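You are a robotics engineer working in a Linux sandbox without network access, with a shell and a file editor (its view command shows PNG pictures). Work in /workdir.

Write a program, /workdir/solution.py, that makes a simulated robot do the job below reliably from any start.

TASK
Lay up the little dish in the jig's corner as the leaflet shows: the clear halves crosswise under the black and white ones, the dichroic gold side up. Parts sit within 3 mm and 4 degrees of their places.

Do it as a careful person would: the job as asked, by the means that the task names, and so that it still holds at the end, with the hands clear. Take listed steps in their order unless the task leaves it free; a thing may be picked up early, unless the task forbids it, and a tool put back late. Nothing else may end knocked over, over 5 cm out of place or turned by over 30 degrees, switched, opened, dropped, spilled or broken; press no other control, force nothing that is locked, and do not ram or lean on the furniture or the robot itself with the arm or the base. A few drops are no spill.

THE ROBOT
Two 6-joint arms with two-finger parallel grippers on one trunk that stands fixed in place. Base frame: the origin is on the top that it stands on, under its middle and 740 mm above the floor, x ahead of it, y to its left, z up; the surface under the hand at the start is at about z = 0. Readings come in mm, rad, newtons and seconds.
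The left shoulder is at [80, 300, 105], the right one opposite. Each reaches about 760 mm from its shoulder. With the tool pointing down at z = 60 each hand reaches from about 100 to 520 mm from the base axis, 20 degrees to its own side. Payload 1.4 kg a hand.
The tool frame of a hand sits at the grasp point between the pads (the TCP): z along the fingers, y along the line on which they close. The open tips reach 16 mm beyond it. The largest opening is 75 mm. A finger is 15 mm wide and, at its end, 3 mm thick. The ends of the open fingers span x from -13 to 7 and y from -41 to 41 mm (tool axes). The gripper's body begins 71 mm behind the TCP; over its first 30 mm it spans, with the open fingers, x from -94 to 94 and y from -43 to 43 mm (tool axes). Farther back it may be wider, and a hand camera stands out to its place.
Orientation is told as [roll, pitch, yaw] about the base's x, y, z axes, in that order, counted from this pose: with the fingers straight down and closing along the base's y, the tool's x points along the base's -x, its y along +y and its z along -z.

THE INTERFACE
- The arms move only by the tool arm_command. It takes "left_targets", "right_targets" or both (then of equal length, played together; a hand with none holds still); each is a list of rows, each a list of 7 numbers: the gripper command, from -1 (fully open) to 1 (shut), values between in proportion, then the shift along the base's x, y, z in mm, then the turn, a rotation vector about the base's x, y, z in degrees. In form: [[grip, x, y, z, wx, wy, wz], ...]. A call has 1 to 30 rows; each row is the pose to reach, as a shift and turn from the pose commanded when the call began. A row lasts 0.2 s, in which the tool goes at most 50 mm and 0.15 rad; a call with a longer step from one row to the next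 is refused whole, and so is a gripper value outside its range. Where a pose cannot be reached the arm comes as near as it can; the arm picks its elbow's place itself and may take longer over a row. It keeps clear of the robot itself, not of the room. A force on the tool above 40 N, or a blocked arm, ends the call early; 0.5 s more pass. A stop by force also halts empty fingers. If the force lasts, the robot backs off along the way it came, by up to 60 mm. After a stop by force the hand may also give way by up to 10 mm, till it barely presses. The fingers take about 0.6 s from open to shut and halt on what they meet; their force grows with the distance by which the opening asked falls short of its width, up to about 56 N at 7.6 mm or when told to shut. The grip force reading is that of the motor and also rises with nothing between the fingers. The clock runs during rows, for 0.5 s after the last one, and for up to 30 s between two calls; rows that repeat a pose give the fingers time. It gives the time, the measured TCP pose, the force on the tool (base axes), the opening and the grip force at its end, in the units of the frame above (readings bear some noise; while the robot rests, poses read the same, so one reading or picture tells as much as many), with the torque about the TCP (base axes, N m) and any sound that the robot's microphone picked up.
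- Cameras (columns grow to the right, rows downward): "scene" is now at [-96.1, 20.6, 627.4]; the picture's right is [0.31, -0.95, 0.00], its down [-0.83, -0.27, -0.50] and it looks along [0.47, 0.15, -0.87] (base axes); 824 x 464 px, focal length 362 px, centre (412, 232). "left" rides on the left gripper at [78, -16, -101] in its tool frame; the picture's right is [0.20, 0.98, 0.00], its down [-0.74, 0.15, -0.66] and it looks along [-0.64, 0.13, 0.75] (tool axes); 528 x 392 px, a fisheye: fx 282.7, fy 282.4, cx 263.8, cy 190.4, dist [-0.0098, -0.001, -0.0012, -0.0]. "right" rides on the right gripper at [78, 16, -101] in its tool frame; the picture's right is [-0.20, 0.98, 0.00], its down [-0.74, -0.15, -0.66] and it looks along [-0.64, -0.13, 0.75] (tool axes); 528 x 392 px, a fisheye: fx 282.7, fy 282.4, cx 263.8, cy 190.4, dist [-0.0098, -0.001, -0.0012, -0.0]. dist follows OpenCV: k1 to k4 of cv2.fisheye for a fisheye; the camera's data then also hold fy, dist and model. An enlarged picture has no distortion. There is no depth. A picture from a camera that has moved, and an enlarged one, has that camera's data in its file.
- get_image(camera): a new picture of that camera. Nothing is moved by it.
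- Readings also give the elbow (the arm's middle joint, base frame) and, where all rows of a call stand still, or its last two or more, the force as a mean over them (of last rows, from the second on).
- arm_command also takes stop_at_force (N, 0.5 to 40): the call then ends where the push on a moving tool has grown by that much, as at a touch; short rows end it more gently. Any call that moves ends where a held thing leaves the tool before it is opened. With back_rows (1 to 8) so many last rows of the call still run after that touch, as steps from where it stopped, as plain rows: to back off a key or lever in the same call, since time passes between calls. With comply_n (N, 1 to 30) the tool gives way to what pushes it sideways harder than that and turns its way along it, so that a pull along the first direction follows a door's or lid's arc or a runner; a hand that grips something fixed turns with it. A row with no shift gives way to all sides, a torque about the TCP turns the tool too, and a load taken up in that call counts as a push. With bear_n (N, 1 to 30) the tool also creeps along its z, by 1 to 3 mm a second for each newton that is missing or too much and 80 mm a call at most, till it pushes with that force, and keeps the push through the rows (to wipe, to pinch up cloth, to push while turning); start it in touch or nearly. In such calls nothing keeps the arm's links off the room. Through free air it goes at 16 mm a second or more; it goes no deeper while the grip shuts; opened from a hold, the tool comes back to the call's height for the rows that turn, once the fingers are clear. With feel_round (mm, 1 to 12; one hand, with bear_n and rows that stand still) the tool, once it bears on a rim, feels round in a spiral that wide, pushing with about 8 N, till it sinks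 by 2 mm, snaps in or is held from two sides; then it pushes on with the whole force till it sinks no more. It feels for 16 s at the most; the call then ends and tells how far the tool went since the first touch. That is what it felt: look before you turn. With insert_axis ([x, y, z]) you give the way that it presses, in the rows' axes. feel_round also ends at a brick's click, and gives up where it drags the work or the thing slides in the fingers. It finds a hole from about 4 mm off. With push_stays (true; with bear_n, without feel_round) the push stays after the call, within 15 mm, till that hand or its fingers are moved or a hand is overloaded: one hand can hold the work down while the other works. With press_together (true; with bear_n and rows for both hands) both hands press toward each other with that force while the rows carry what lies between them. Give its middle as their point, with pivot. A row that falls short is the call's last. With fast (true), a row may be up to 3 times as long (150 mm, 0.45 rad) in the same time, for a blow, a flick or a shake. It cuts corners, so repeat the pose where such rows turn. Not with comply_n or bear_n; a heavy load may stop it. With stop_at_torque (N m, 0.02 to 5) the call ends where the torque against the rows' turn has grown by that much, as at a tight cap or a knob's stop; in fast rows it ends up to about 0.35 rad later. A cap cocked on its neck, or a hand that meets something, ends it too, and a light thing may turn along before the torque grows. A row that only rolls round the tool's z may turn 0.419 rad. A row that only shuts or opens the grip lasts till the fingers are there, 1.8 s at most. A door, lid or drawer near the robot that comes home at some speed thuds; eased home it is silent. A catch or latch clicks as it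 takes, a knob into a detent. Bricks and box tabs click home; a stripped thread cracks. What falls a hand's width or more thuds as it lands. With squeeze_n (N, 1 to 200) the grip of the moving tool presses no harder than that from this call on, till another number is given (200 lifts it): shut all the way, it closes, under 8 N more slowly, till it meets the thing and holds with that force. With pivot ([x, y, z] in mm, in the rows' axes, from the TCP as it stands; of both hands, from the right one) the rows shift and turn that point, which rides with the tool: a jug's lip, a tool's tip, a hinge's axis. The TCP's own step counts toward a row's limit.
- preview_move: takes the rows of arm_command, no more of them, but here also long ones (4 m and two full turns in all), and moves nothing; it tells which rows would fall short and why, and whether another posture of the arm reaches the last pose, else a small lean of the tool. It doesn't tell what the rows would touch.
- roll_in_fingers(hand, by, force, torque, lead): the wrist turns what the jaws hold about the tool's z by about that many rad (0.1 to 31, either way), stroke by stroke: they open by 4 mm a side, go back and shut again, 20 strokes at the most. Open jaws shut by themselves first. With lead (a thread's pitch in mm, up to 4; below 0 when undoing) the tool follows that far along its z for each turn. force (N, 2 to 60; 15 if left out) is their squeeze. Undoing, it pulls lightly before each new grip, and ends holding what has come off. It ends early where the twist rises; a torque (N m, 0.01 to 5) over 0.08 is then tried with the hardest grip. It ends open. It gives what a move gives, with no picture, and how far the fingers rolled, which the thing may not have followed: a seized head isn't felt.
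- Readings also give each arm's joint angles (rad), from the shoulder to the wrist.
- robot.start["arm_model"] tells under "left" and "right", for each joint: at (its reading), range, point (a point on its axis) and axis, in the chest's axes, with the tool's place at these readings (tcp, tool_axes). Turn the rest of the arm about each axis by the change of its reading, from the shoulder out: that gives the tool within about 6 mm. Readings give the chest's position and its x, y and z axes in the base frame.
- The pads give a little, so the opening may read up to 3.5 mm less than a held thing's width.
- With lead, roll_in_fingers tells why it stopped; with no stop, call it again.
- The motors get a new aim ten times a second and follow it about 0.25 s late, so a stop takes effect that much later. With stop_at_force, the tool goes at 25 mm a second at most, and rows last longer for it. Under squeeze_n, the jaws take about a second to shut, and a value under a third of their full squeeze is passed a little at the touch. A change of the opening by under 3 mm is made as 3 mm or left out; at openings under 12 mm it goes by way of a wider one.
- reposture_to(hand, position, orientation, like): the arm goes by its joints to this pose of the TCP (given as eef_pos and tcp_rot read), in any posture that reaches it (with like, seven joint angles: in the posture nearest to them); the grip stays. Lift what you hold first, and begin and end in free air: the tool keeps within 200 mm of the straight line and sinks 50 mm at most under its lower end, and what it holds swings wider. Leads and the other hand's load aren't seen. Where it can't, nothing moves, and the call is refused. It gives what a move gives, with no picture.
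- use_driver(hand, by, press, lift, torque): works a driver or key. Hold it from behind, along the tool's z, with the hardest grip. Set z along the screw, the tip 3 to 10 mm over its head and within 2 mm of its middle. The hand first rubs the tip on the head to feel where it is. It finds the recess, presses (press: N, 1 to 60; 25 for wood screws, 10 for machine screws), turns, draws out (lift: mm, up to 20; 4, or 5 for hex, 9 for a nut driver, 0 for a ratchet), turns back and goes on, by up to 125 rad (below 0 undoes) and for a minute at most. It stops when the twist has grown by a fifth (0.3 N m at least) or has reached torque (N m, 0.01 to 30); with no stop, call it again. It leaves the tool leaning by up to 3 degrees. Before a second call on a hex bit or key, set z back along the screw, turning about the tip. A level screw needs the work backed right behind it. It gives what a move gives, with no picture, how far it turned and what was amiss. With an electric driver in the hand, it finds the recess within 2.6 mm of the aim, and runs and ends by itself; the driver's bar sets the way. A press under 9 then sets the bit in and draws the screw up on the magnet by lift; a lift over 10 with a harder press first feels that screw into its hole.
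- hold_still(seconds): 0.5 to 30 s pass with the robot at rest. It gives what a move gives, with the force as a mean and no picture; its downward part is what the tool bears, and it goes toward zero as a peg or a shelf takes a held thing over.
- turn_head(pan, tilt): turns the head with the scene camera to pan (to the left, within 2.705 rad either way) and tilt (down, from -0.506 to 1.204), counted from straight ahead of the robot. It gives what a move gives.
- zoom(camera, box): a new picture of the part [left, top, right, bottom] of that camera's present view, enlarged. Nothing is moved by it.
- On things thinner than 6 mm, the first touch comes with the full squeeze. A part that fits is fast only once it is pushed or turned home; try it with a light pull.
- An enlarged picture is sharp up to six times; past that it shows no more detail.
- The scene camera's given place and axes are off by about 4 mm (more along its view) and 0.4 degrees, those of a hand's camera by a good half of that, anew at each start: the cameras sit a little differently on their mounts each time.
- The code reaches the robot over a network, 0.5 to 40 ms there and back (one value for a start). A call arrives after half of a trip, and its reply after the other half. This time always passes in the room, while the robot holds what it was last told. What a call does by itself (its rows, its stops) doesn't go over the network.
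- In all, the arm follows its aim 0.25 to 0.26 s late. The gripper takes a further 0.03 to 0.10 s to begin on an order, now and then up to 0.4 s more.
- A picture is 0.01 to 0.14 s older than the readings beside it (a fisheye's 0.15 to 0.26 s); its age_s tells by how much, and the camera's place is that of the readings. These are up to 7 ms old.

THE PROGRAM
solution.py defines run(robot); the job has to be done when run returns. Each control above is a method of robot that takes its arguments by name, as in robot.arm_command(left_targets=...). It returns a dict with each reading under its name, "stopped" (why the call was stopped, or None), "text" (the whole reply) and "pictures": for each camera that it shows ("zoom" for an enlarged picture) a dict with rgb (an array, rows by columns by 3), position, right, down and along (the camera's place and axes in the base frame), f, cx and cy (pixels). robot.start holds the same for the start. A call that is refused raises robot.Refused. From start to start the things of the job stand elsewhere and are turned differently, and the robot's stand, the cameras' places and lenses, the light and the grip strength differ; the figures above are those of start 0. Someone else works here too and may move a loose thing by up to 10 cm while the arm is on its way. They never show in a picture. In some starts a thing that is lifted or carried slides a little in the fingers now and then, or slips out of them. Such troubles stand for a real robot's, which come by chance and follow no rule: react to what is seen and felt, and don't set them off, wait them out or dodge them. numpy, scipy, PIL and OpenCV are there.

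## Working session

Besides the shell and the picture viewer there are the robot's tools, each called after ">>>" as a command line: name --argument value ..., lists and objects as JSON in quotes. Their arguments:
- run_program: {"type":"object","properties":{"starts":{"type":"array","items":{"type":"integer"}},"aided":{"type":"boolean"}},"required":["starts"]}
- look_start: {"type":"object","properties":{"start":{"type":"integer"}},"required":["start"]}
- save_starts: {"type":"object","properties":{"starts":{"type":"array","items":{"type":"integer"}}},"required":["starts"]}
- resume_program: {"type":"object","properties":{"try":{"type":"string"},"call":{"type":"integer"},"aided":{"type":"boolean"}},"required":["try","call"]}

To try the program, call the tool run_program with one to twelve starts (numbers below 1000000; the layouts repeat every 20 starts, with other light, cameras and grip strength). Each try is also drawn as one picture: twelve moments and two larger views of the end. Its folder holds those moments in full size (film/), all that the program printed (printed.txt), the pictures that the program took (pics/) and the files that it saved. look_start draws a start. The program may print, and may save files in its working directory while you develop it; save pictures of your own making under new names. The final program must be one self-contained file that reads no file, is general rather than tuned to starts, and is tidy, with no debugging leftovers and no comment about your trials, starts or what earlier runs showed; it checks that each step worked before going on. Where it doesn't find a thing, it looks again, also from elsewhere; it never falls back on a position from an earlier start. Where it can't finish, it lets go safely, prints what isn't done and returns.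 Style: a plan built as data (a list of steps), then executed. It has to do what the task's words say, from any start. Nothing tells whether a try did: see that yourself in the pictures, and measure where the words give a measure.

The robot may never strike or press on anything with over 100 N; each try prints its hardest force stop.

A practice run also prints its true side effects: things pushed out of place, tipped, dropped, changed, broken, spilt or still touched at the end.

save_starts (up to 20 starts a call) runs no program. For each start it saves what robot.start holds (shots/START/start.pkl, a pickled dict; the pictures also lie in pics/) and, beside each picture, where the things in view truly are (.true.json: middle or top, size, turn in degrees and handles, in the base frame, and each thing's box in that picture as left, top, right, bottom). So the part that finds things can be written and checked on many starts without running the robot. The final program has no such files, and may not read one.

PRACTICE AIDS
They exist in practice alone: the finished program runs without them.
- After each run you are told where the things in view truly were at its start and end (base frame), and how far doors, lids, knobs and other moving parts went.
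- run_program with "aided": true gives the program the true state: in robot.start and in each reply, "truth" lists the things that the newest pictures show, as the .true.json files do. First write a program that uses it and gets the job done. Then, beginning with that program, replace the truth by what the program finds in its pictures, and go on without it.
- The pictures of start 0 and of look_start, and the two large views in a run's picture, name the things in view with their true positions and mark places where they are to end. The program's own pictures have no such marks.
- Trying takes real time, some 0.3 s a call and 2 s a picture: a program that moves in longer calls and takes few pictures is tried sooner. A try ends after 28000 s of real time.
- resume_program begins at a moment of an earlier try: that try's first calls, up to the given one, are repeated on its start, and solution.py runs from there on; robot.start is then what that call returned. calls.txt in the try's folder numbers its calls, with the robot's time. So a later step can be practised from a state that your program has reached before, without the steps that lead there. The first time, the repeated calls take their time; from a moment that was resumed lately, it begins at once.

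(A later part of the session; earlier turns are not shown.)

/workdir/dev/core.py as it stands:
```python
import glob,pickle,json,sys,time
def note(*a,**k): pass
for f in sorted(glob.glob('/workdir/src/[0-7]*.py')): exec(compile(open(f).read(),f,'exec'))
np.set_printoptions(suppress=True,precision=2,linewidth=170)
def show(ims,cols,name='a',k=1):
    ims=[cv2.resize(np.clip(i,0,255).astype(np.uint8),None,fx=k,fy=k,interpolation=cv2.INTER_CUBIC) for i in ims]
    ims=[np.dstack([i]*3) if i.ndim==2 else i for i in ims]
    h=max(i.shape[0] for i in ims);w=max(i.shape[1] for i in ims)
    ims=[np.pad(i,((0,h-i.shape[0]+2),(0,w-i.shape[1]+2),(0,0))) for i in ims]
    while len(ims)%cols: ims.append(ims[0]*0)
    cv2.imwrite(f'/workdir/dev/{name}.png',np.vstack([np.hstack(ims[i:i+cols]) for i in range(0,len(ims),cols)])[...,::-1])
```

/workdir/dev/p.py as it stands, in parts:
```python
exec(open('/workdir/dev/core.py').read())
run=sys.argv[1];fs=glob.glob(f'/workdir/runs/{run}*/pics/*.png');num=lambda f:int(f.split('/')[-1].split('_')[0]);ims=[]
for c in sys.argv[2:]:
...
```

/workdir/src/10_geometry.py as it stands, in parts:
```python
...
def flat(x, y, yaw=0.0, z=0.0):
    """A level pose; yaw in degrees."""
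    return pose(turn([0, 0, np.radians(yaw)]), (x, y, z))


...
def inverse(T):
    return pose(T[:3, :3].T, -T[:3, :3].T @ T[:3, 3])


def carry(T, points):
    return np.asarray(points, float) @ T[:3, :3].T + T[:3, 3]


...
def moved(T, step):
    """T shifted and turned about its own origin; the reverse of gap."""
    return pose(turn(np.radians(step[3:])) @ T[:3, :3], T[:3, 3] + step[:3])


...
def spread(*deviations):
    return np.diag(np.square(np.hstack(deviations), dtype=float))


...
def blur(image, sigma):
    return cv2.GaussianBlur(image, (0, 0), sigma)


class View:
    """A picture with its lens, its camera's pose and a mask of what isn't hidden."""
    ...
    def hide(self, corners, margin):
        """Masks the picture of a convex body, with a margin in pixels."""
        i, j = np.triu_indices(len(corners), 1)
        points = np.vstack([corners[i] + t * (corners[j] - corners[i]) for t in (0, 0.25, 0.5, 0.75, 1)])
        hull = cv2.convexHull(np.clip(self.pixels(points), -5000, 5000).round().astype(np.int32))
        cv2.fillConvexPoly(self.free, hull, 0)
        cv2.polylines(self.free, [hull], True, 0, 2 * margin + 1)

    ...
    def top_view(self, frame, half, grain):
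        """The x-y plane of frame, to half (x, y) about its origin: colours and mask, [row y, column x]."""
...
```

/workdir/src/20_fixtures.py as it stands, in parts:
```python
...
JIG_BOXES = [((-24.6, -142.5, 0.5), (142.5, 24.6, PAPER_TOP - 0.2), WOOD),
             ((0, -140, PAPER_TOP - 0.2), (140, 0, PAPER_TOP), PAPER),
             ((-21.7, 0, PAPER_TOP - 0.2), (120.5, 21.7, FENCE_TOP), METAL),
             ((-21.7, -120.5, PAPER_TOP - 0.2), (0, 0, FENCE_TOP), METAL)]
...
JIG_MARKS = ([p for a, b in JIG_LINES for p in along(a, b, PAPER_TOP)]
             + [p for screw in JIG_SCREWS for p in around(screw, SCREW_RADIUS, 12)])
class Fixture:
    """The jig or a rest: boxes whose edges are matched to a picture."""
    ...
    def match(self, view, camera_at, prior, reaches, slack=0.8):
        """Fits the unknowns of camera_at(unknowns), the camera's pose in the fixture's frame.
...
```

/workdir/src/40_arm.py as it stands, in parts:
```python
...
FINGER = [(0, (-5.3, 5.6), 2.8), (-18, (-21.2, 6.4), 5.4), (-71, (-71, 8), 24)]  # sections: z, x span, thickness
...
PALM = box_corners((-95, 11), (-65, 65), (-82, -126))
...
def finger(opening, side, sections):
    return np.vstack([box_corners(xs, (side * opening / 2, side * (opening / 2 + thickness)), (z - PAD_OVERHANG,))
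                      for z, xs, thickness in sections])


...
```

>>> run_program --starts '[1,2,5,7,12,18]' --aided true

```text
start 1: the program ran to its end; ended at 533 s after 536 calls; force stops 0; side effects: none; picture: runs/010_start1/film.png
truly, at the start (base frame, mm): clear glass half middle [318.0, 377.0, 21.0], turned -84.0 degrees; clear glass half middle [327.0, 287.0, 21.0], turned -84.0 degrees; black glass half middle [337.0, 198.0, 21.0], turned -84.0 degrees; white glass half middle [281.0, -171.0, 21.0], turned -66.0 degrees; broad dichroic bar middle [342.0, -234.0, 21.0], turned -66.0 degrees; slim dichroic bar middle [287.0, -259.0, 21.0], turned -66.0 degrees; dichroic oblong middle [371.0, -298.0, 21.0], turned -66.0 degrees; little dichroic square middle [316.0, -322.0, 21.0], turned -66.0 degrees; turquoise frit pebble middle [394.0, -349.0, 23.0], turned -66.0 degrees; turquoise frit pebble middle [339.0, -373.0, 23.0], turned -66.0 degrees; ribbed sheet rest middle [327.0, 287.0, 10.0], turned -84.0 degrees; ribbed offcut rest middle [322.0, -263.0, 10.0], turned -66.0 degrees; sealed aqua frit jar middle [630.0, -370.0, 48.0], turned -102.0 degrees; sealed ivory frit jar middle [660.0, -470.0, 48.0], turned -82.0 degrees; lay-up leaflet middle [607.0, 8.0, 133.0], turned -106.0 degrees
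truly, at the end (base frame, mm): clear glass half middle [315.0, 50.0, 14.0], turned 180.0 degrees; clear glass half middle [365.0, 50.0, 14.0], turned -180.0 degrees; black glass half middle [336.0, 196.0, 21.0], turned -84.0 degrees; white glass half middle [340.0, 27.0, 17.0], turned -90.0 degrees; broad dichroic bar middle [377.0, 79.0, 17.0], turned 90.0 degrees; slim dichroic bar middle [303.0, 75.0, 17.0], turned 90.0 degrees; dichroic oblong middle [349.0, 76.0, 17.0], turned 90.0 degrees; little dichroic square middle [321.0, 74.0, 17.0], turned 90.0 degrees; turquoise frit pebble middle [366.0, 26.0, 22.0], turned 89.0 degrees; turquoise frit pebble middle [316.0, 26.0, 22.0], turned 90.0 degrees; ribbed offcut rest middle [322.0, -263.0, 10.0], turned -66.0 degrees; ribbed sheet rest middle [327.0, 287.0, 10.0], turned -84.0 degrees; sealed aqua frit jar middle [630.0, -370.0, 48.0], turned -102.0 degrees; sealed ivory frit jar middle [660.0, -470.0, 48.0], turned -82.0 degrees
 -1.7  3.1] share=0.73
6 fixture name=jig at=[335.6  42.1] yaw=-90.31 x=[ 2.2 -0.1 -0.3] count=479 share=0.79
7 fixture name=rest at=[332.9 287.6] yaw=95.80 x=[-0.5 -0.8 -0.2] count=318 share=0.75
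8 fixture name=rest at=[ 324.1 -261.5] yaw=114.03 x=[-1.4  0.5 -2. ] count=405 share=0.79
8 job name=clear side=left room=0.05
20 grip opening=49.30 force=14.90
37 down miss=[-1.6  1.6 -1.7  0.4  0.3 -0.1] opening=49.30
38 open opening=56.30
59 pushed miss=[ 1.  -2.3 -0.9 -0.3 -0.4 -0.3] along=-1.01 opening=2.00 F=[-3.9  1.  -0.2]
88 pushed miss=[-1.4  1.  -1.2  0.3  0.1 -0.1] along=-0.99 opening=2.00 F=[ 3.2 -2.8  0.9]
95 job name=clear side=left room=0.05
112 grip opening=49.30 force=13.70
133 down miss=[-1.4 -0.3 -2.3  0.2  0.4 -0. ] opening=49.30
134 open opening=56.30
156 pushed miss=[ 0.9  0.5 -1.4  0.4  0.1 -0.2] along=-0.88 opening=2.00 F=[-2.3  1.3 -0.1]
173 pushed miss=[0.8 4.6 0.5 0.6 0.1 0.4] along=-4.57 opening=2.00 F=[ 2.9 -3.4  1. ]
180 job name=black side=left room=0.05
199 grip opening=49.30 force=15.00
201 move side=left last=[ 1.  -0.1  0.  35.  -0.  -0.2  0. ] n=4 stopped=stopped in row 4 (left hand): the held thing left the tool; the commanded pose is now the measured one
213 LOST
216 job name=white side=right room=0.05
230 grip opening=49.30 force=13.90
246 down miss=[-0.4 -1.6 -0.5 -0.3  0.1 -0. ] opening=49.30
247 open opening=56.30
268 pushed miss=[-0.1 -0.9 -1.8 -0.1  0.   0.1] along=0.94 opening=2.00 F=[-1.4 -3.2 -0.5]
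283 pushed miss=[ 1.1 -3.4 -1.1 -0.  -0.1 -0.2] along=-1.13 opening=2.00 F=[1.3 4.1 1.4]
286 job name=broad side=right room=0.03
302 grip opening=10.90 force=17.80
317 down miss=[-0.5 -1.1 -2.2 -0.2  0.1 -0. ] opening=10.90
318 open opening=17.90
321 job name=slim side=right room=0.04
340 grip opening=5.00 force=16.80
359 down miss=[-0.2  0.3  1.2 -0.1  0.  -0. ] opening=5.00
360 open opening=12.00
363 job name=oblong side=right room=0.03
381 grip opening=20.20 force=14.70
411 down miss=[ 0.1  0.1 -0.7  0.   0.  -0. ] opening=20.20
412 open opening=27.20
415 job name=square side=right room=0.04
433 grip opening=13.20 force=14.20
456 down miss=[ 1.1  1.5  1.5  0.1 -0.2  0.1] opening=13.20
457 open opening=20.20
460 job name=pebble side=right room=0.04
473 grip opening=14.60 force=12.30
491 down miss=[-0.5  0.2 -0.7 -0.1 -0.   0.1] opening=14.60
492 open opening=21.60
495 job name=pebble side=right room=0.05
507 grip opening=14.60 force=9.20
528 down miss=[-0.7 -0.6 -1.8 -0.3  0.2  0. ] opening=14.60
529 open opening=21.60

start 2: the program ran to its end; ended at 599 s after 566 calls; force stops 0; side effects: none; picture: runs/010_start2/film.png
truly, at the start (base frame, mm): clear glass half middle [275.0, 374.0, 21.0], turned -62.0 degrees; clear glass half middle [318.0, 295.0, 21.0], turned -62.0 degrees; black glass half middle [360.0, 215.0, 21.0], turned -62.0 degrees; white glass half middle [225.0, -157.0, 21.0], turned -84.0 degrees; broad dichroic bar middle [263.0, -235.0, 21.0], turned -84.0 degrees; slim dichroic bar middle [204.0, -242.0, 21.0], turned -84.0 degrees; dichroic oblong middle [271.0, -305.0, 21.0], turned -84.0 degrees; little dichroic square middle [211.0, -311.0, 21.0], turned -84.0 degrees; turquoise frit pebble middle [277.0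, -360.0, 23.0], turned -84.0 degrees; turquoise frit pebble middle [217.0, -367.0, 23.0], turned -84.0 degrees; ribbed sheet rest middle [318.0, 295.0, 10.0], turned -62.0 degrees; ribbed offcut rest middle [235.0, -256.0, 10.0], turned -84.0 degrees; sealed aqua frit jar middle [630.0, -420.0, 48.0], turned -102.0 degrees; lay-up leaflet middle [561.0, 3.0, 133.0], turned -90.0 degrees; sealed ivory frit jar middle [660.0, -520.0, 48.0], turned -82.0 degrees
truly, at the end (base frame, mm): clear glass half middle [314.0, 0.0, 14.0], turned 180.0 degrees; clear glass half middle [365.0, -2.0, 14.0], turned 180.0 degrees; black glass half middle [338.0, 25.0, 17.0], turned -90.0 degrees; white glass half middle [340.0, -26.0, 17.0], turned 90.0 degrees; broad dichroic bar middle [374.0, 23.0, 20.0], turned 90.0 degrees; slim dichroic bar middle [301.0, 24.0, 20.0], turned 90.0 degrees; dichroic oblong middle [347.0, 25.0, 20.0], turned 90.0 degrees; little dichroic square middle [321.0, 24.0, 20.0], turned 90.0 degrees; turquoise frit pebble middle [367.0, -23.0, 22.0], turned 90.0 degrees; turquoise frit pebble middle [316.0, -27.0, 22.0], turned 90.0 degrees; ribbed sheet rest middle [318.0, 295.0, 10.0], turned -62.0 degrees; ribbed offcut rest middle [235.0, -256.0, 10.0], turned -84.0 degrees; sealed aqua frit jar middle [630.0, -420.0, 48.0], turned -102.0 degrees; sealed ivory frit jar middle [660.0, -520.0, 48.0], turned -82.0 degrees; lay-up leaflet middle [561.0, 3.0, 133.0], turned -90.0 degrees
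ount=428 share=0.71
7 fixture name=rest at=[ 230.7 -253.6] yaw=96.16 x=[-1.7 -0.5  0.2] count=403 share=0.79
8 fixture name=rest at=[312.6 297. ] yaw=118.11 x=[-1.1 -0.1  2.1] count=467 share=0.92
8 job name=clear side=left room=0.05
21 grip opening=49.10 force=13.60
42 down miss=[-0.1  0.3 -1.3  0.1 -0.1 -0. ] opening=49.10
43 open opening=56.20
65 pushed miss=[ 1.1 -0.1 -1.9 -0.  -0.1  0.2] along=-1.09 opening=2.00 F=[-2.4  1.8  0.4]
82 pushed miss=[-0.9  3.1  0.   0.4 -0.3  0.2] along=-3.12 opening=1.20 F=[-2.2 -1.9 -0.3]
89 job name=clear side=left room=0.05
99 grip opening=49.50 force=10.80
125 down miss=[-0.5 -0.6  0.3 -0.1 -0.  -0.1] opening=49.50
126 open opening=55.40
142 pushed miss=[ 1.5  0.2 -0.2 -0.3 -0.2  0.1] along=-1.52 opening=2.00 F=[-1.3  1.1  0.1]
160 pushed miss=[-0.2  5.8  0.1  0.9  0.3  0.2] along=-5.83 opening=2.00 F=[ 0.1 -1.2 -0.1]
168 job name=black side=left room=0.05
188 grip opening=49.50 force=15.40
200 down miss=[ 0.1 -0.8  0.2 -0.1 -0.   0. ] opening=49.50
201 open opening=56.60
220 pushed miss=[ 4.1  1.3  0.1  0.2 -0.2 -0.1] along=-1.34 opening=2.00 F=[ 2.9 -3.7  0.8]
237 pushed miss=[ 1.2 -0.8 -0.7  0.2 -0.4  0.1] along=-1.23 opening=2.00 F=[-2.4  1.5  0.6]
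240 job name=white side=left room=0.05
263 grip opening=49.50 force=9.70
289 down miss=[ 1.1 -0.6 -0.1 -0.1 -0.1  0. ] opening=49.50
290 open opening=55.80
307 pushed miss=[ 0.4  2.6  1.2  0.3 -0.2 -0.2] along=-2.60 opening=1.20 F=[-1.6 -3.1 -0.5]
330 pushed miss=[ 0.7 -0.6 -1.9  0.2 -0.2 -0.2] along=-0.68 opening=1.20 F=[-6.6 -7.4 -1.5]
333 job name=broad side=right room=0.04
346 grip opening=10.90 force=22.50
367 down miss=[ 0.3 -1.3 -1.  -0.2  0.1 -0.1] opening=10.90
368 open opening=17.90
371 job name=slim side=right room=0.05
392 grip opening=5.10 force=18.20
410 down miss=[-1.1 -0.3 -1.8 -0.1  0.1  0. ] opening=5.10
411 open opening=12.10
414 job name=oblong side=right room=0.05
426 grip opening=20.70 force=11.40
449 down miss=[ 0.8  1.  -0.7  0.   0.3  0.1] opening=20.70
450 open opening=26.50
453 job name=square side=right room=0.05
473 grip opening=13.30 force=15.60
489 down miss=[-0.4  1.   0.2  0.   0.1  0.1] opening=13.30
490 open opening=20.30
493 job name=pebble side=right room=0.05
509 grip opening=14.40 force=13.10
522 down miss=[-1.3 -1.8 -2.7 -0.4  0.3 -0. ] opening=14.40
523 open opening=21.40
526 job name=pebble side=right room=0.05
540 grip opening=14.40 force=13.90
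558 down miss=[-0.2  0.1 -0.3 -0.   0.1  0. ] opening=14.40
559 open opening=21.40

start 5: the program ran to its end; ended at 384 s after 383 calls; force stops 0; side effects: none; picture: runs/010_start5/film.png
truly, at the start (base frame, mm): clear glass half middle [371.0, 321.0, 21.0], turned -88.0 degrees; clear glass half middle [374.0, 231.0, 21.0], turned -88.0 degrees; black glass half middle [376.0, 141.0, 21.0], turned -88.0 degrees; white glass half middle [285.0, -200.0, 21.0], turned -115.0 degrees; broad dichroic bar middle [278.0, -287.0, 21.0], turned -115.0 degrees; slim dichroic bar middle [224.0, -261.0, 21.0], turned -115.0 degrees; dichroic oblong middle [249.0, -350.0, 21.0], turned -115.0 degrees; little dichroic square middle [194.0, -325.0, 21.0], turned -115.0 degrees; turquoise frit pebble middle [225.0, -401.0, 23.0], turned -115.0 degrees; ribbed sheet rest middle [374.0, 231.0, 10.0], turned -88.0 degrees; ribbed offcut rest middle [243.0, -290.0, 10.0], turned -115.0 degrees; sealed aqua frit jar middle [630.0, -420.0, 48.0], turned -102.0 degrees; lay-up leaflet middle [610.0, 84.0, 133.0], turned -85.0 degrees; sealed ivory frit jar middle [660.0, -520.0, 48.0], turned -82.0 degrees
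truly, at the end (base frame, mm): clear glass half middle [317.0, 0.0, 14.0], turned -180.0 degrees; clear glass half middle [374.0, 232.0, 21.0], turned -88.0 degrees; black glass half middle [340.0, 25.0, 17.0], turned -90.0 degrees; white glass half middle [340.0, -25.0, 17.0], turned -90.0 degrees; broad dichroic bar middle [376.0, 24.0, 19.0], turned 90.0 degrees; slim dichroic bar middle [303.0, 27.0, 20.0], turned 90.0 degrees; dichroic oblong middle [275.0, -254.0, 14.0], turned -74.0 degrees; little dichroic square middle [194.0, -325.0, 21.0], turned -115.0 degrees; turquoise frit pebble middle [225.0, -401.0, 23.0], turned -115.0 degrees; turquoise frit pebble middle [171.0, -376.0, 23.0], turned -115.0 degrees; ribbed offcut rest middle [243.0, -290.0, 10.0], turned -115.0 degrees; ribbed sheet rest middle [374.0, 231.0, 10.0], turned -88.0 degrees; sealed aqua frit jar middle [630.0, -420.0, 48.0], turned -102.0 degrees; lay-up leaflet middle [610.0, 84.0, 133.0], turned -85.0 degrees
2 -1.9 -0.1] count=242 share=0.44
7 fixture name=rest at=[375.3 232.9] yaw=91.49 x=[ 1.   0.7 -0.5] count=212 share=0.50
8 fixture name=rest at=[ 244.  -293.7] yaw=65.33 x=[0.3 0.1 1.3] count=285 share=0.56
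8 job name=clear side=left room=0.05
22 grip opening=49.30 force=10.80
24 move side=left last=[ 1.  -0.   0.  33.2 -0.  -0.   0. ] n=4 stopped=stopped in row 4 (left hand): the held thing left the tool; the commanded pose is now the measured one
38 LOST
41 job name=clear side=left room=0.05
55 grip opening=49.10 force=13.80
75 down miss=[ 2.  -1.   0.5  0.   0.   0.2] opening=49.10
76 open opening=56.10
96 pushed miss=[-0.3  1.1 -1.3  0.   0.1  0.2] along=0.35 opening=2.00 F=[-1.4  2.7 -0.4]
120 pushed miss=[ 1.7  3.4 -0.7  0.8  0.4  0. ] along=-3.38 opening=2.00 F=[ 1.3 -3.5  0.9]
128 job name=black side=left room=0.05
141 grip opening=49.60 force=9.90
153 down miss=[ 0.3  0.9 -0.4  0.3 -0.1  0.1] opening=49.60
154 open opening=55.60
174 pushed miss=[ 0.2  2.2  0.3  0.8 -0.2 -0.1] along=-2.21 opening=2.00 F=[ 1.3 -1.9  0.9]
199 pushed miss=[ 0.9  1.1 -1.7  0.1 -0.  -0. ] along=-0.92 opening=2.00 F=[ 0.2 -3.3 -0.1]
202 job name=white side=right room=0.05
217 grip opening=49.40 force=15.20
234 down miss=[ 0.3  0.9  0.1  0.1 -0.1  0. ] opening=49.40
235 open opening=56.40
256 pushed miss=[-0.9  1.1 -2.3  0.1 -0.2  0. ] along=-1.05 opening=2.00 F=[ 0.7 -2.   0.8]
278 pushed miss=[ 0.9  0.1 -0.8  0.1 -0.1 -0.2] along=-0.91 opening=2.00 F=[-2.7 -0.7 -0.2]
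281 job name=broad side=right room=0.04
300 grip opening=11.20 force=13.60
317 down miss=[ 0.7 -0.8  0.9  0.   0.2  0.1] opening=11.20
318 open opening=18.20
321 job name=slim side=right room=0.05
341 grip opening=5.50 force=18.00
353 down miss=[-0.6 -0.8 -0.1 -0.2 -0.2 -0.2] opening=5.50
354 open opening=12.50
357 job name=oblong side=right room=0.05
378 grip opening=20.30 force=11.80
382 move side=right last=[  1.   44.1 182.7   4.3  -0.7   0.3  99.7] n=21 stopped=stopped in row 13 (right hand): the held thing left the tool; the commanded pose is now the measured one
Traceback (most recent call last):
  File "solution.py", line 751, in run
    try: _run(Counting(robot))
         ~~~~^^^^^^^^^^^^^^^^^
  File "solution.py", line 701, in run
    a.travel(raised(g2,40));a.look(jig,cover())
                            ~~~~~~^^^^^^^^^^^^^
  File "solution.py", line 657, in look
    raise Trouble(f"the {self.side} hand can't make out the {fixture.name}")
<run_path>.Trouble: the right hand can't make out the jig

start 7: the program ran to its end; ended at 217 s after 237 calls; force stops 0; side effects: none; picture: runs/010_start7/film.png
truly, at the start (base frame, mm): clear glass half middle [227.0, 8.0, 21.0], turned -118.0 degrees; clear glass half middle [186.0, -72.0, 21.0], turned -118.0 degrees; black glass half middle [144.0, -151.0, 21.0], turned -118.0 degrees; white glass half middle [324.0, -437.0, 21.0], turned -109.0 degrees; broad dichroic bar middle [326.0, -525.0, 21.0], turned -109.0 degrees; slim dichroic bar middle [269.0, -505.0, 21.0], turned -109.0 degrees; dichroic oblong middle [303.0, -591.0, 21.0], turned -109.0 degrees; little dichroic square middle [246.0, -571.0, 21.0], turned -109.0 degrees; turquoise frit pebble middle [285.0, -644.0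, 23.0], turned -109.0 degrees; turquoise frit pebble middle [228.0, -624.0, 23.0], turned -109.0 degrees; ribbed offcut rest middle [291.0, -532.0, 10.0], turned -109.0 degrees; ribbed sheet rest middle [186.0, -72.0, 10.0], turned -118.0 degrees
truly, at the end (base frame, mm): clear glass half middle [315.0, -200.0, 14.0], turned -180.0 degrees; clear glass half middle [365.0, -200.0, 14.0], turned 180.0 degrees; black glass half middle [340.0, -175.0, 17.0], turned -90.0 degrees; white glass half middle [324.0, -437.0, 21.0], turned -109.0 degrees; broad dichroic bar middle [326.0, -525.0, 21.0], turned -109.0 degrees; ribbed sheet rest middle [186.0, -72.0, 10.0], turned -118.0 degrees; lay-up leaflet middle [594.0, -148.0, 133.0], turned -100.0 degrees; ribbed offcut rest middle [291.0, -532.0, 10.0], turned -109.0 degrees
2 mount side=left shift=[-1.8  1.3  0.8] share=0.92
4 mount side=right shift=[-2.1  1.7 -0.5] share=0.86
6 fixture name=jig at=[ 338.4 -209.3] yaw=-89.89 x=[ 1.2 -1.7  0.1] count=395 share=0.70
7 fixture name=rest at=[191.  -72.3] yaw=62.59 x=[-0.7  0.8 -1.4] count=427 share=0.84
8 fixture name=rest at=[ 299.8 -533.9] yaw=71.09 x=[ 0.4 -6.1  3.1] count=90 share=0.21
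9 fixture name=rest at=[ 389.9 -672. ] yaw=136.30 x=[ 0.  -2.8  0.3] count=72 share=0.15
10 fixture name=rest at=[375.9 538.5] yaw=0.51 x=[-0.1  6.5  0.5] count=86 share=0.20
10 job name=clear side=right room=0.05
26 grip opening=49.30 force=14.10
41 down miss=[-0.7 -0.4 -0.3 -0.1  0.4 -0. ] opening=49.30
42 open opening=56.30
58 pushed miss=[14.   0.2 -0.1  0.4 -3.  -0.8] along=-14.00 opening=1.90 F=[-4.7 -0.4  0.8]
72 pushed miss=[-0.8  1.9  0.2  0.6  0.  -0.2] along=-1.90 opening=1.90 F=[-1.7 -1.1  0.6]
79 job name=clear side=right room=0.05
95 grip opening=49.30 force=10.20
118 down miss=[-0.8  0.4 -0.5  0.2  0.3  0. ] opening=49.30
119 open opening=56.30
138 pushed miss=[ 1.3  0.2 -0.6  0.1 -0.7 -0.5] along=-1.31 opening=1.90 F=[-2.9  0.7  0.7]
154 pushed miss=[-0.5  7.   0.3  1.3  0.1 -0.2] along=-7.02 opening=1.90 F=[-1.1 -3.4  1.6]
161 job name=black side=right room=0.05
180 grip opening=49.60 force=9.80
200 down miss=[-0.1 -0.4 -1.4 -0.2  0.   0. ] opening=49.60
201 open opening=56.60
219 pushed miss=[ 0.9  1.5  0.   0.8 -0.1  0.1] along=-1.49 opening=1.90 F=[-1.9 -0.9 -0.1]
234 pushed miss=[ 1.7 -2.1  1.4  0.1 -0.3 -0.3] along=-1.73 opening=1.90 F=[-2.8 -0.5 -0.2]
Traceback (most recent call last):
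  File "solution.py", line 751, in run
    try: _run(Counting(robot))
         ~~~~^^^^^^^^^^^^^^^^^
  File "solution.py", line 679, in run
    R=rests[ri];P=R.pose@flat(*at,19);D=flat(*(off or (0,0)))@flat(*to);D=J@D
      ~~~~~^^^^
IndexError: list index out of range

start 12: the program ran to its end; ended at 552 s after 529 calls; force stops 0; side effects: none; picture: runs/010_start12/film.png
truly, at the start (base frame, mm): clear glass half middle [274.0, 355.0, 21.0], turned -108.0 degrees; clear glass half middle [246.0, 270.0, 21.0], turned -108.0 degrees; black glass half middle [218.0, 184.0, 21.0], turned -108.0 degrees; white glass half middle [322.0, -216.0, 21.0], turned -94.0 degrees; broad dichroic bar middle [347.0, -299.0, 21.0], turned -94.0 degrees; slim dichroic bar middle [287.0, -295.0, 21.0], turned -94.0 degrees; dichroic oblong middle [342.0, -369.0, 21.0], turned -94.0 degrees; little dichroic square middle [282.0, -365.0, 21.0], turned -94.0 degrees; turquoise frit pebble middle [339.0, -425.0, 23.0], turned -94.0 degrees; turquoise frit pebble middle [279.0, -421.0, 23.0], turned -94.0 degrees; ribbed offcut rest middle [316.0, -315.0, 10.0], turned -94.0 degrees; ribbed sheet rest middle [246.0, 270.0, 10.0], turned -108.0 degrees; sealed aqua frit jar middle [630.0, -420.0, 48.0], turned -102.0 degrees; lay-up leaflet middle [557.0, -12.0, 133.0], turned -80.0 degrees; sealed ivory frit jar middle [660.0, -520.0, 48.0], turned -82.0 degrees
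truly, at the end (base frame, mm): clear glass half middle [319.0, -1.0, 16.0], turned -177.0 degrees; clear glass half middle [314.0, -24.0, 14.0], turned -178.0 degrees; black glass half middle [345.0, 27.0, 19.0], turned -87.0 degrees; white glass half middle [339.0, -25.0, 19.0], turned -87.0 degrees; broad dichroic bar middle [348.0, -299.0, 21.0], turned -94.0 degrees; slim dichroic bar middle [302.0, 25.0, 22.0], turned 90.0 degrees; dichroic oblong middle [349.0, 26.0, 22.0], turned 90.0 degrees; little dichroic square middle [322.0, 26.0, 22.0], turned 90.0 degrees; turquoise frit pebble middle [364.0, -25.0, 25.0], turned 90.0 degrees; turquoise frit pebble middle [316.0, -24.0, 25.0], turned 93.0 degrees; ribbed offcut rest middle [316.0, -315.0, 10.0], turned -94.0 degrees; ribbed sheet rest middle [246.0, 270.0, 10.0], turned -108.0 degrees; sealed aqua frit jar middle [630.0, -420.0, 48.0], turned -102.0 degrees; lay-up leaflet middle [557.0, -12.0, 133.0], turned -80.0 degrees; sealed ivory frit jar middle [660.0, -520.0, 48.0], turned -82.0 degrees
re=0.74
7 fixture name=jig at=[331.8  -6.2] yaw=-89.78 x=[ 1.9 -0.5  0.2] count=326 share=0.59
8 fixture name=rest at=[246.5 271.1] yaw=72.01 x=[ 1.2 -0.1  0. ] count=413 share=0.81
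9 fixture name=rest at=[ 316.1 -311.3] yaw=86.35 x=[-1.3 -0.2 -1.6] count=224 share=0.53
9 job name=clear side=left room=0.05
20 grip opening=49.50 force=14.90
35 down miss=[-0.1 -0.2  0.7 -0.  -0.1 -0.1] opening=49.50
36 open opening=56.40
51 pushed miss=[ 1.3 -1.7  0.5 -0.5 -0.5 -0.1] along=-1.30 opening=1.90 F=[-3.3  2.6  0.4]
77 pushed miss=[-0.2 -0.4 -2.3 -0.2  0.5  0.1] along=0.39 opening=1.50 F=[-3.1 -1.5 -0.1]
84 job name=clear side=left room=0.05
98 grip opening=49.50 force=14.90
115 down miss=[-0.4  0.3 -2.2  0.3  0.2 -0. ] opening=49.50
116 open opening=56.40
140 pushed miss=[ 1.3 -0.5 -2.3  0.1  0.   0.1] along=-1.34 opening=2.00 F=[-1.3  1.4 -0.1]
166 pushed miss=[-1.1 11.2 -2.2  1.8  1.3 -0.1] along=-11.24 opening=1.90 F=[-0.9 -1.1  5.4]
174 job name=black side=left room=0.05
184 grip opening=49.60 force=10.50
199 down miss=[ 0.3 -0.4 -2.5  0.2  0.1  0.1] opening=49.60
200 open opening=55.60
223 pushed miss=[-0.7 16.2 -2.3  2.8  0.8  0.2] along=-16.16 opening=1.90 F=[ 2.4 -2.6  5.9]
240 pushed miss=[-0.9 -0.5  0.6 -0.1 -0.5 -0.4] along=0.94 opening=2.00 F=[-1.7  1.3  0. ]
243 job name=white side=right room=0.05
261 grip opening=49.10 force=12.80
275 down miss=[ 0.2 -0.3 -2.2 -0.1  0.1  0.1] opening=49.10
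276 open opening=56.30
294 pushed miss=[-0.7  1.1 -1.2  0.3 -0.3  0.1] along=-1.08 opening=1.90 F=[-2.4 -3.3 -0.3]
310 pushed miss=[ 2.   0.1  0.5  0.5 -0.4  0.1] along=-2.02 opening=2.00 F=[-2.1 -2.5 -0.3]
313 job name=broad side=right room=0.04
332 grip opening=0.00 force=0.00
344 LOST
347 job name=slim side=right room=0.05
358 grip opening=5.10 force=16.50
375 down miss=[ 0.1 -0.3 -2.4 -0.1  0.1  0. ] opening=5.10
376 open opening=12.10
379 job name=oblong side=right room=0.05
398 grip opening=20.20 force=12.60
411 down miss=[ 0.5 -0.5 -3.1  0.   0.  -0.2] opening=20.20
412 open opening=27.40
415 job name=square side=right room=0.05
432 grip opening=13.30 force=14.50
447 down miss=[ 0.5  0.1 -2.9 -0.3 -0.   0.1] opening=13.30
448 open opening=20.20
451 job name=pebble side=right room=0.05
466 grip opening=14.60 force=11.70
487 down miss=[ 0.5 -0.1 -2.1 -0.1  0.2 -0. ] opening=14.60
488 open opening=21.60
491 job name=pebble side=right room=0.05
507 grip opening=14.50 force=14.70
521 down miss=[-0.1 -0.1 -2.3 -0.1  0.1 -0.1] opening=14.50
522 open opening=21.40

start 18: the program ran to its end; ended at 577 s after 590 calls; force stops 0; side effects: none; picture: runs/010_start18/film.png
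truly, at the start (base frame, mm): clear glass half middle [257.0, 379.0, 21.0], turned -65.0 degrees; clear glass half middle [296.0, 298.0, 21.0], turned -65.0 degrees; black glass half middle [335.0, 217.0, 21.0], turned -65.0 degrees; white glass half middle [404.0, -121.0, 21.0], turned -106.0 degrees; broad dichroic bar middle [410.0, -208.0, 21.0], turned -106.0 degrees; slim dichroic bar middle [353.0, -192.0, 21.0], turned -106.0 degrees; dichroic oblong middle [391.0, -276.0, 21.0], turned -106.0 degrees; little dichroic square middle [333.0, -259.0, 21.0], turned -106.0 degrees; turquoise frit pebble middle [375.0, -330.0, 23.0], turned -106.0 degrees; turquoise frit pebble middle [318.0, -313.0, 23.0], turned -106.0 degrees; ribbed offcut rest middle [377.0, -217.0, 10.0], turned -106.0 degrees; ribbed sheet rest middle [296.0, 298.0, 10.0], turned -65.0 degrees; sealed aqua frit jar middle [630.0, -370.0, 48.0], turned -102.0 degrees; lay-up leaflet middle [611.0, 134.0, 133.0], turned -91.0 degrees; sealed ivory frit jar middle [660.0, -470.0, 48.0], turned -82.0 degrees
truly, at the end (base frame, mm): clear glass half middle [315.0, 50.0, 14.0], turned 180.0 degrees; clear glass half middle [365.0, 50.0, 14.0], turned 180.0 degrees; black glass half middle [340.0, 75.0, 17.0], turned -90.0 degrees; white glass half middle [340.0, 20.0, 17.0], turned -90.0 degrees; broad dichroic bar middle [377.0, 77.0, 20.0], turned -90.0 degrees; slim dichroic bar middle [301.0, 77.0, 20.0], turned -90.0 degrees; dichroic oblong middle [350.0, 75.0, 20.0], turned 89.0 degrees; little dichroic square middle [323.0, 77.0, 20.0], turned 89.0 degrees; turquoise frit pebble middle [366.0, 26.0, 22.0], turned 90.0 degrees; turquoise frit pebble middle [315.0, 25.0, 22.0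], turned 90.0 degrees; ribbed sheet rest middle [296.0, 298.0, 10.0], turned -65.0 degrees; ribbed offcut rest middle [377.0, -217.0, 10.0], turned -106.0 degrees; sealed aqua frit jar middle [630.0, -370.0, 48.0], turned -102.0 degrees; lay-up leaflet middle [611.0, 134.0, 133.0], turned -91.0 degrees; sealed ivory frit jar middle [660.0, -470.0, 48.0], turned -82.0 degrees
unt=417 share=0.74
8 fixture name=rest at=[298.6 295.1] yaw=115.31 x=[ 0.8 -1.  -0.7] count=441 share=0.86
9 fixture name=rest at=[ 377.4 -220.4] yaw=73.59 x=[ 0.  -1.4  1.6] count=367 share=0.87
9 job name=clear side=left room=0.05
25 grip opening=49.00 force=15.10
43 down miss=[ 0.4  0.3 -0.1  0.1  0.3 -0.1] opening=49.00
44 open opening=56.20
60 pushed miss=[ 1.4  2.1 -0.2 -0.2 -0.5  0.4] along=-1.37 opening=1.90 F=[-2.6  2.  -0.2]
87 pushed miss=[-0.7  1.  -2.2  0.1  0.1 -0.1] along=-1.04 opening=1.90 F=[ 2.8 -2.1  0.1]
95 job name=clear side=left room=0.05
109 grip opening=49.40 force=11.60
128 down miss=[ 0.3 -0.7 -1.1  0.1  0.   0.1] opening=49.40
129 open opening=56.20
146 pushed miss=[ 1.7  0.1  0.7  0.3 -0.6 -0.3] along=-1.73 opening=1.90 F=[ 0.4 -3.2  0.9]
169 pushed miss=[ 3.7  1.6 -0.8  0.1  0.1  0.3] along=-1.66 opening=1.90 F=[ 3.3 -4.4  0.7]
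176 job name=black side=left room=0.05
195 grip opening=49.40 force=10.70
214 down miss=[ 0.4  0.3  0.2 -0.1 -0.  -0.2] opening=49.40
215 open opening=56.60
234 pushed miss=[-0.9  1.5  0.1  0.7  0.  -0. ] along=-1.49 opening=1.90 F=[ 1.7 -3.1  1.5]
253 pushed miss=[ 1.1 -1.4 -1.8 -0.1 -0.5 -0.1] along=-1.06 opening=1.90 F=[-2.3  1.4  0. ]
256 job name=white side=right room=0.05
280 grip opening=49.40 force=17.10
296 down miss=[-0.3 -0.7  0.4 -0.2  0.   0.1] opening=49.40
297 open opening=56.20
315 pushed miss=[-3.3 -0.3 -3.  -0.3  0.2  0.1] along=0.36 opening=1.90 F=[-3.2 -3.  -0.3]
336 pushed miss=[ 1.   0.3 -0.4  0.2 -0.2  0. ] along=-1.03 opening=1.90 F=[-2.4 -2.7 -0.9]
339 job name=broad side=right room=0.03
358 grip opening=11.00 force=17.90
379 down miss=[-0.7  0.6 -0.9  0.2  0.1  0.1] opening=11.00
380 open opening=17.90
383 job name=slim side=right room=0.04
400 grip opening=4.90 force=19.00
414 down miss=[ 1.3  0.3  0.1  0.1 -0.1 -0.1] opening=4.90
415 open opening=12.20
418 job name=oblong side=right room=0.04
434 grip opening=20.10 force=13.80
456 down miss=[-0.6  0.7 -1.   0.   0.   0.3] opening=20.10
457 open opening=27.00
460 job name=square side=right room=0.04
477 grip opening=13.30 force=9.20
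496 down miss=[-0.4 -0.3 -0.3 -0.1 -0.1  0. ] opening=13.30
497 open opening=20.50
500 job name=pebble side=right room=0.04
520 grip opening=14.40 force=13.30
541 down miss=[-0.4  0.3  0.2 -0.   0.1  0.1] opening=14.40
542 open opening=21.70
545 job name=pebble side=right room=0.05
566 grip opening=14.40 force=17.10
582 down miss=[ 0.1  0.1 -0.8 -0.1 -0.  -0. ] opening=14.40
583 open opening=21.70
```

```bash
cd /workdir && cat > dev/tl.py <<'E'
"""truth timeline: prints a thing whenever it changes while not being carried"""
import pickle,sys,numpy as np
N=pickle.load(open(f'/workdir/runs/{sys.argv[1]}/notes.pkl','rb'));a,b=int(sys.argv[2]),int(sys.argv[3]);key=sys.argv[4]
last=None;tips=None
for i,(t,k) in enumerate(N):
    if not a<=k['call']<=b: continue
    if t=='truth':
        cur=[(*[int(v) for v in x['centre']],int(x['yaw']),x['tilt']) for x in k['things'] if key in x['name']]
        lk=[kk for tt,kk in N[i:i+4] if tt=='look' and kk['call']==k['call']]
        if cur!=last: print(k['call'],k['shot'],cur,'tips',lk[-1]['tips'][:3,3].round(1) if lk else '',lk[-1]['opening'] if lk else '')
        last=cur
    elif t in('grip','down','pushed','job'): print(k['call'],t)
E
python3 dev/tl.py 010_start12 20 170 clear | cut -c1-150 | tail -32; echo; python3 dev/tl.py 010_start1 195 204 black; python3 dev/tl.py 010_start5 18 27 clear;  python3 dev/tl.py 010_start5 374 385 oblong; python3 - <<'E'
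import pickle,numpy as np
np.set_printoptions(suppress=True,precision=1,linewidth=200)
for s in (1,2,5,7,12,18):
    N=pickle.load(open(f'/workdir/runs/010_start{s}/notes.pkl','rb'));z=[]
    for i,(t,k) in enumerate(N):
        if t=='grip':
            l=[kk for tt,kk in N[i:i+5] if tt=='look'][0];z.append(f"{l['tips'][2,3]:.1f}±{l['sd'][2]:.1f}")
    print(s,*z,[ (k['shift'],round(k['share'],2)) for t,k in N if t=='mount'])
E
```

```text
25 11 [(274, 355, 21, -108, 0), (348, -7, 44, -179, 0)] tips  
27 12 [(274, 355, 21, -108, 0), (353, -6, 26, 180, 0)] tips  
28 12 [(274, 355, 21, -108, 0), (355, -5, 25, -180, 0)] tips  
30 13 [(274, 355, 21, -108, 0), (357, -4, 27, -180, 0)] tips  
32 14 [(274, 355, 21, -108, 0), (357, -4, 20, -180, 0)] tips  
34 15 [(274, 355, 21, -108, 0), (357, -4, 16, -179, 0)] tips  
35 down
36 16 [(274, 355, 21, -108, 0), (357, -4, 14, -179, 0)] tips  
50 21 [(274, 355, 21, -108, 0), (365, -3, 14, 180, 0)] tips  
51 pushed
58 23 [(274, 355, 21, -108, 0), (309, -26, 14, -179, 0)] tips  
77 pushed
84 job
98 grip
100 39 [(274, 355, 56, -108, 0), (309, -26, 14, -179, 0)] tips  
102 40 [(297, -7, 50, -180, 1), (309, -26, 14, -179, 0)] tips  
103 40 [(295, -7, 49, -180, 1), (309, -26, 14, -179, 0)] tips  
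105 41 [(302, -4, 26, 180, 1), (309, -26, 14, -179, 0)] tips  
106 41 [(305, -3, 25, 180, 1), (309, -26, 14, -179, 0)] tips  
108 42 [(307, -4, 27, 180, 1), (309, -26, 14, -179, 0)] tips  
110 43 [(307, -4, 22, -180, 1), (309, -26, 14, -179, 0)] tips  
112 44 [(307, -4, 20, -180, 1), (309, -26, 14, -179, 0)] tips  
115 down
116 46 [(308, -4, 17, -180, 0), (312, -25, 14, -179, 0)] tips  
118 47 [(308, -3, 17, -180, 0), (312, -25, 14, -179, 0)] tips  
139 54 [(315, -3, 16, 179, 0), (312, -25, 13, -179, 0)] tips  
140 pushed
141 55 [(315, -3, 17, 179, 0), (312, -25, 14, -179, 0)] tips  
157 59 [(315, -3, 17, 179, 0), (312, -25, 13, -179, 0)] tips  
162 61 [(315, -3, 16, 179, 0), (312, -25, 13, -179, 0)] tips  
166 pushed
168 63 [(313, 1, 22, 180, 7), (311, -23, 14, -180, 0)] tips  

195 76 [(337, 198, 21, -84, 0)] tips [341.8 199.3  18.8] 68.9
198 77 [(337, 197, 21, -84, 1)] tips  
199 grip
201 78 [(336, 196, 21, -84, 0)] tips  
18 9 [(371, 321, 21, -88, 0), (374, 231, 21, -88, 0)] tips [374.9 232.   17.3] 70.0
21 10 [(371, 321, 21, -88, 0), (374, 232, 21, -88, 0)] tips  
22 grip
374 140 [(249, -350, 21, -115, 0)] tips [ 248.7 -353.7   18.6] 41.9
377 141 [(249, -350, 21, -115, 1)] tips  
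378 grip
380 142 [(248, -349, 54, -115, 1)] tips  
382 143 [(275, -254, 14, -74, 0)] tips  
1 16.6±0.1 18.5±0.3 18.8±0.3 19.2±0.4 20.7±0.9 21.0±0.4 20.8±0.5 19.6±0.2 18.1±0.3 17.7±0.2 [(array([-3. , -1.6,  3.3]), np.float64(0.94)), (array([-1.2, -1.7,  3.1]), np.float64(0.73))]
2 18.3±0.1 17.7±0.3 19.0±0.3 21.3±0.7 18.4±0.7 20.1±0.5 16.4±0.5 18.7±0.2 18.7±0.4 18.1±0.2 [(array([-1.4, -1.9, -1.1]), np.float64(0.9)), (array([-1.4, -0.6,  1.7]), np.float64(0.92))]
5 18.5±0.1 19.1±0.3 18.0±0.3 17.8±0.5 19.8±0.6 18.3±0.5 19.6±0.5 [(array([ 1.8, -2.1,  2.6]), np.float64(0.8)), (array([-0.7,  2.2, -0.7]), np.float64(0.85))]
7 19.3±0.1 20.5±0.3 18.8±0.3 [(array([-1.8,  1.3,  0.8]), np.float64(0.92)), (array([-2.1,  1.7, -0.5]), np.float64(0.86))]
12 16.7±0.1 16.6±0.4 18.8±0.4 20.0±0.3 21.6±0.7 17.8±0.5 20.0±0.5 19.3±0.2 17.7±0.3 17.8±0.2 [(array([ 1.2, -3.3, -0.5]), np.float64(0.94)), (array([ 2.3,  0.6, -1.7]), np.float64(0.74))]
18 19.1±0.1 19.4±0.3 19.9±0.3 20.5±0.4 22.0±0.3 18.9±0.6 20.8±0.5 20.2±0.2 19.1±0.3 20.1±0.2 [(array([-0.4, -4.3, -2.8]), np.float64(0.88)), (array([2.7, 2. , 1.3]), np.float64(0.69))]
```

```bash
cd /workdir && cat > dev/data.py <<'E'
exec(open('/workdir/dev/core.py').read())
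import os,functools
@functools.lru_cache(None)
def notes(run): return pickle.load(open(glob.glob(f'/workdir/runs/{run}')[0]+'/notes.pkl','rb'))
@functools.lru_cache(None)
def files(run): return sorted([f for f in glob.glob(f'/workdir/runs/{run}/pics/*.png') if not os.path.basename(f).startswith('000')],key=lambda f:int(os.path.basename(f).split('_')[0]))
def picture(run,shot):
    f=files(run)[shot-1];d=json.load(open(f[:-4]+'.json'));d['rgb']=cv2.imread(f)[...,::-1].copy();return d
def looks(run): return {k['shot']:k for t,k in notes(run) if t=='look'}
def truth(run,shot): return [k['things'] for t,k in notes(run) if t=='truth' and k['shot']==shot][0]
def handview(run,shot):
    k=looks(run)[shot];v=View(picture(run,shot));v.pose=k['tips']@k['mount'];v.k=k
    for side in(-1,1):
        for sec in(FINGER[:2],FINGER[1:]): v.hide(carry(k['tips'],finger(k['opening'],side,sec)),4)
    v.hide(carry(k['tips'],PALM),4);return v
def label(im,t):
    im=np.clip(im*(170/np.percentile(im,85)),0,255).astype(np.uint8).copy();cv2.putText(im,str(t),(5,20),0,.6,(255,255,0),2);return im
E
ls runs/010_start1/pics/*.png | wc -l; python3 - <<'E'
exec(open('/workdir/dev/data.py').read())
print(max(k['shot'] for t,k in notes('010_start1')),len(files('010_start1')),list(json.load(open(files('010_start1')[5][:-4]+'.json'))))
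ims=[]
for s in (1,2,5,7,12,18):
    run=f'010_start{s}';N=notes(run)
    sh=[k['shot'] for t,k in N if t=='pushed']
    ims.append(label(picture(run,sh[0]+1)['rgb'],f'{s} {sh[0]+1}'))
    z=[i+1 for i,f in enumerate(files(run)) if 'zoom' in f and i>12]
    ims.append(label(cv2.resize(picture(run,z[1] if len(z)>2 or s==7 else z[0])['rgb'],(696,392))[:,84:612],f'{s} zoom'))
show(ims,4,k=.85)
E
```

```text
201
198 198 ['position', 'right', 'down', 'along', 'f', 'cx', 'cy', 'age_s']
```

View /workdir/dev/a.png

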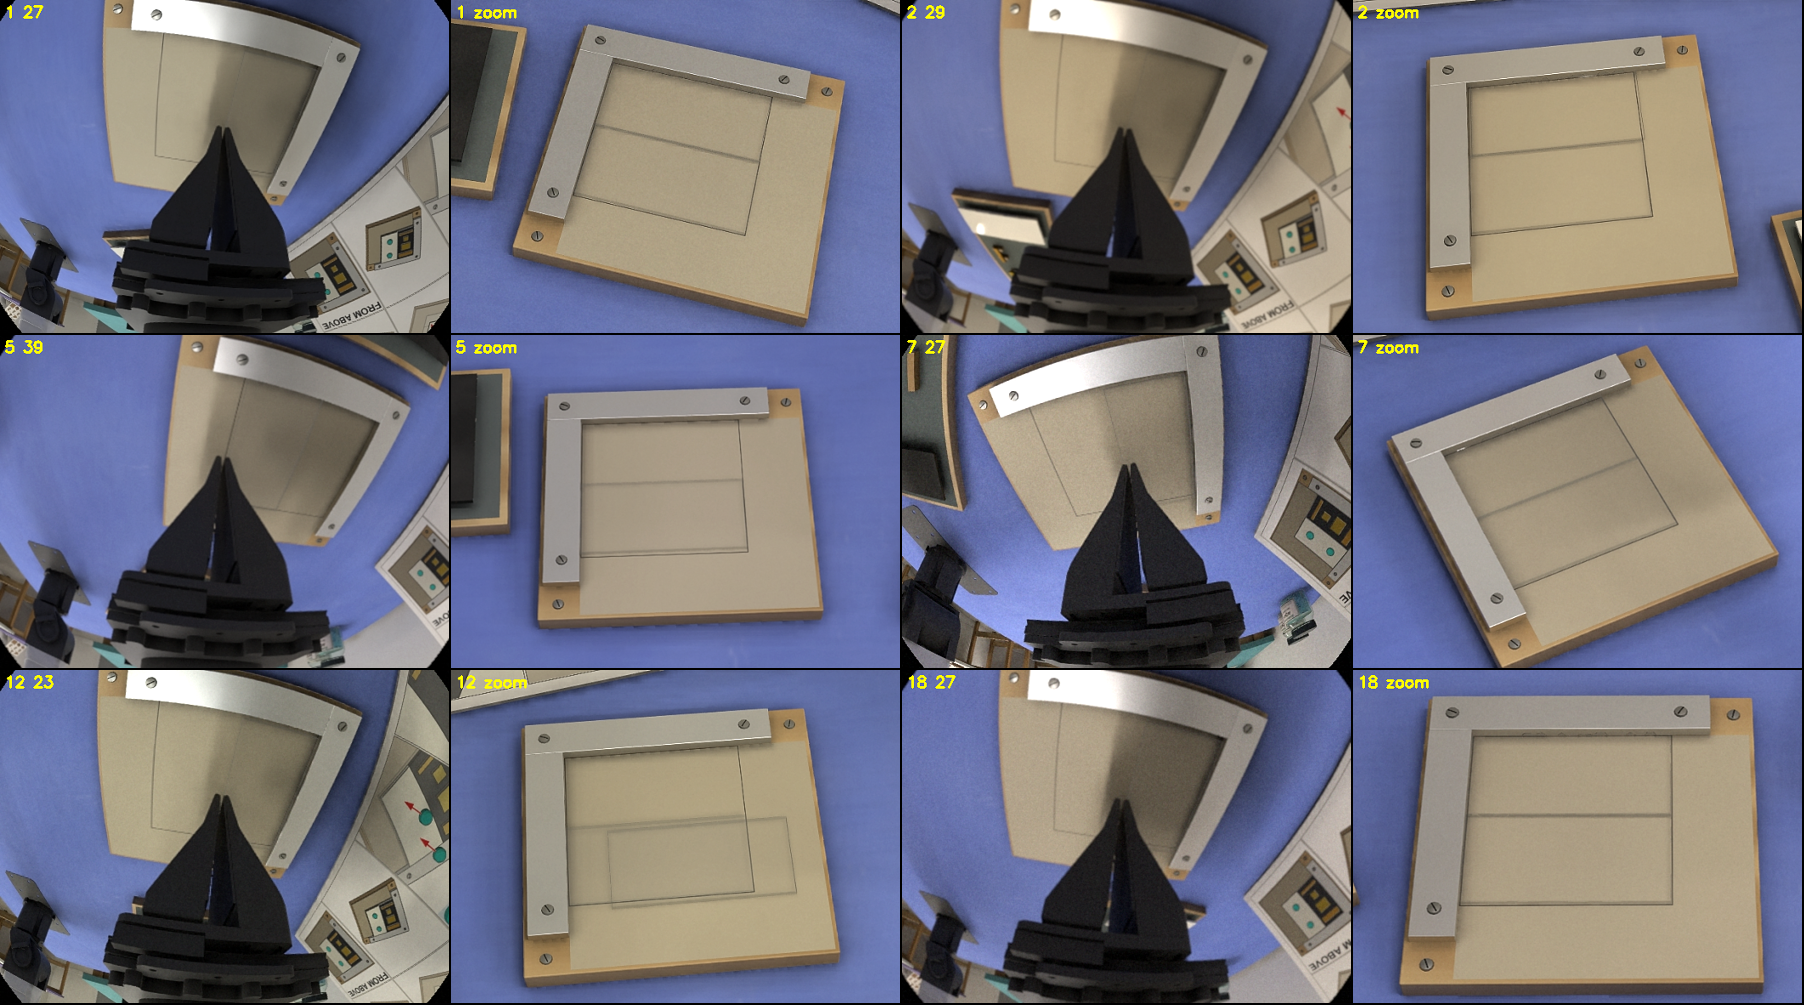

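```bash
cd /workdir && cat > dev/t13.py <<'E'
exec(open('/workdir/dev/data.py').read())
def enh(v,J,z=15):
    rgb,seen=v.top_view(J@flat(60,-60,0,z),(88,88),.4);g=np.log(rgb.mean(2)+5)
    d=blur(g,.8)-blur(g,8);return (np.clip(128+d*1500,0,255)*seen)[::-1]
ims=[];ims2=[]
for s,hs in ((1,27),(5,39),(7,27),(12,25)):
    run=f'010_start{s}';z=[i+1 for i,f in enumerate(files(run)) if 'zoom' in f and i>12]
    h=handview(run,hs);J=h.k['fixture'];jig=Fixture('jig',JIG_BOXES,J,JIG_MARKS)
    v=View(picture(run,z[0]));x,c,n,sh=jig.match(v,lambda y:inverse(J)@moved(v.pose,y),spread([4]*3,[.4]*3),(8,4,3,3),1.6);v.pose=moved(v.pose,x);print(x,n,sh)
    ims.append(enh(v,J));ims2.append(enh(h,J))
show(ims+ims2,4)
E
python3 dev/t13.py
```

```text
[ 1.12  2.11  3.35 -0.15  0.21 -0.05] 421 0.7464539007092199
[ 1.91 -0.07 -6.12  0.06 -0.1   0.02] 437 0.7789661319073083
[ 3.35 -2.45  1.46  0.25  0.24 -0.08] 359 0.7053045186640472
[-3.43  0.05  1.82 -0.05 -0.16  0.09] 392 0.7012522361359571
```

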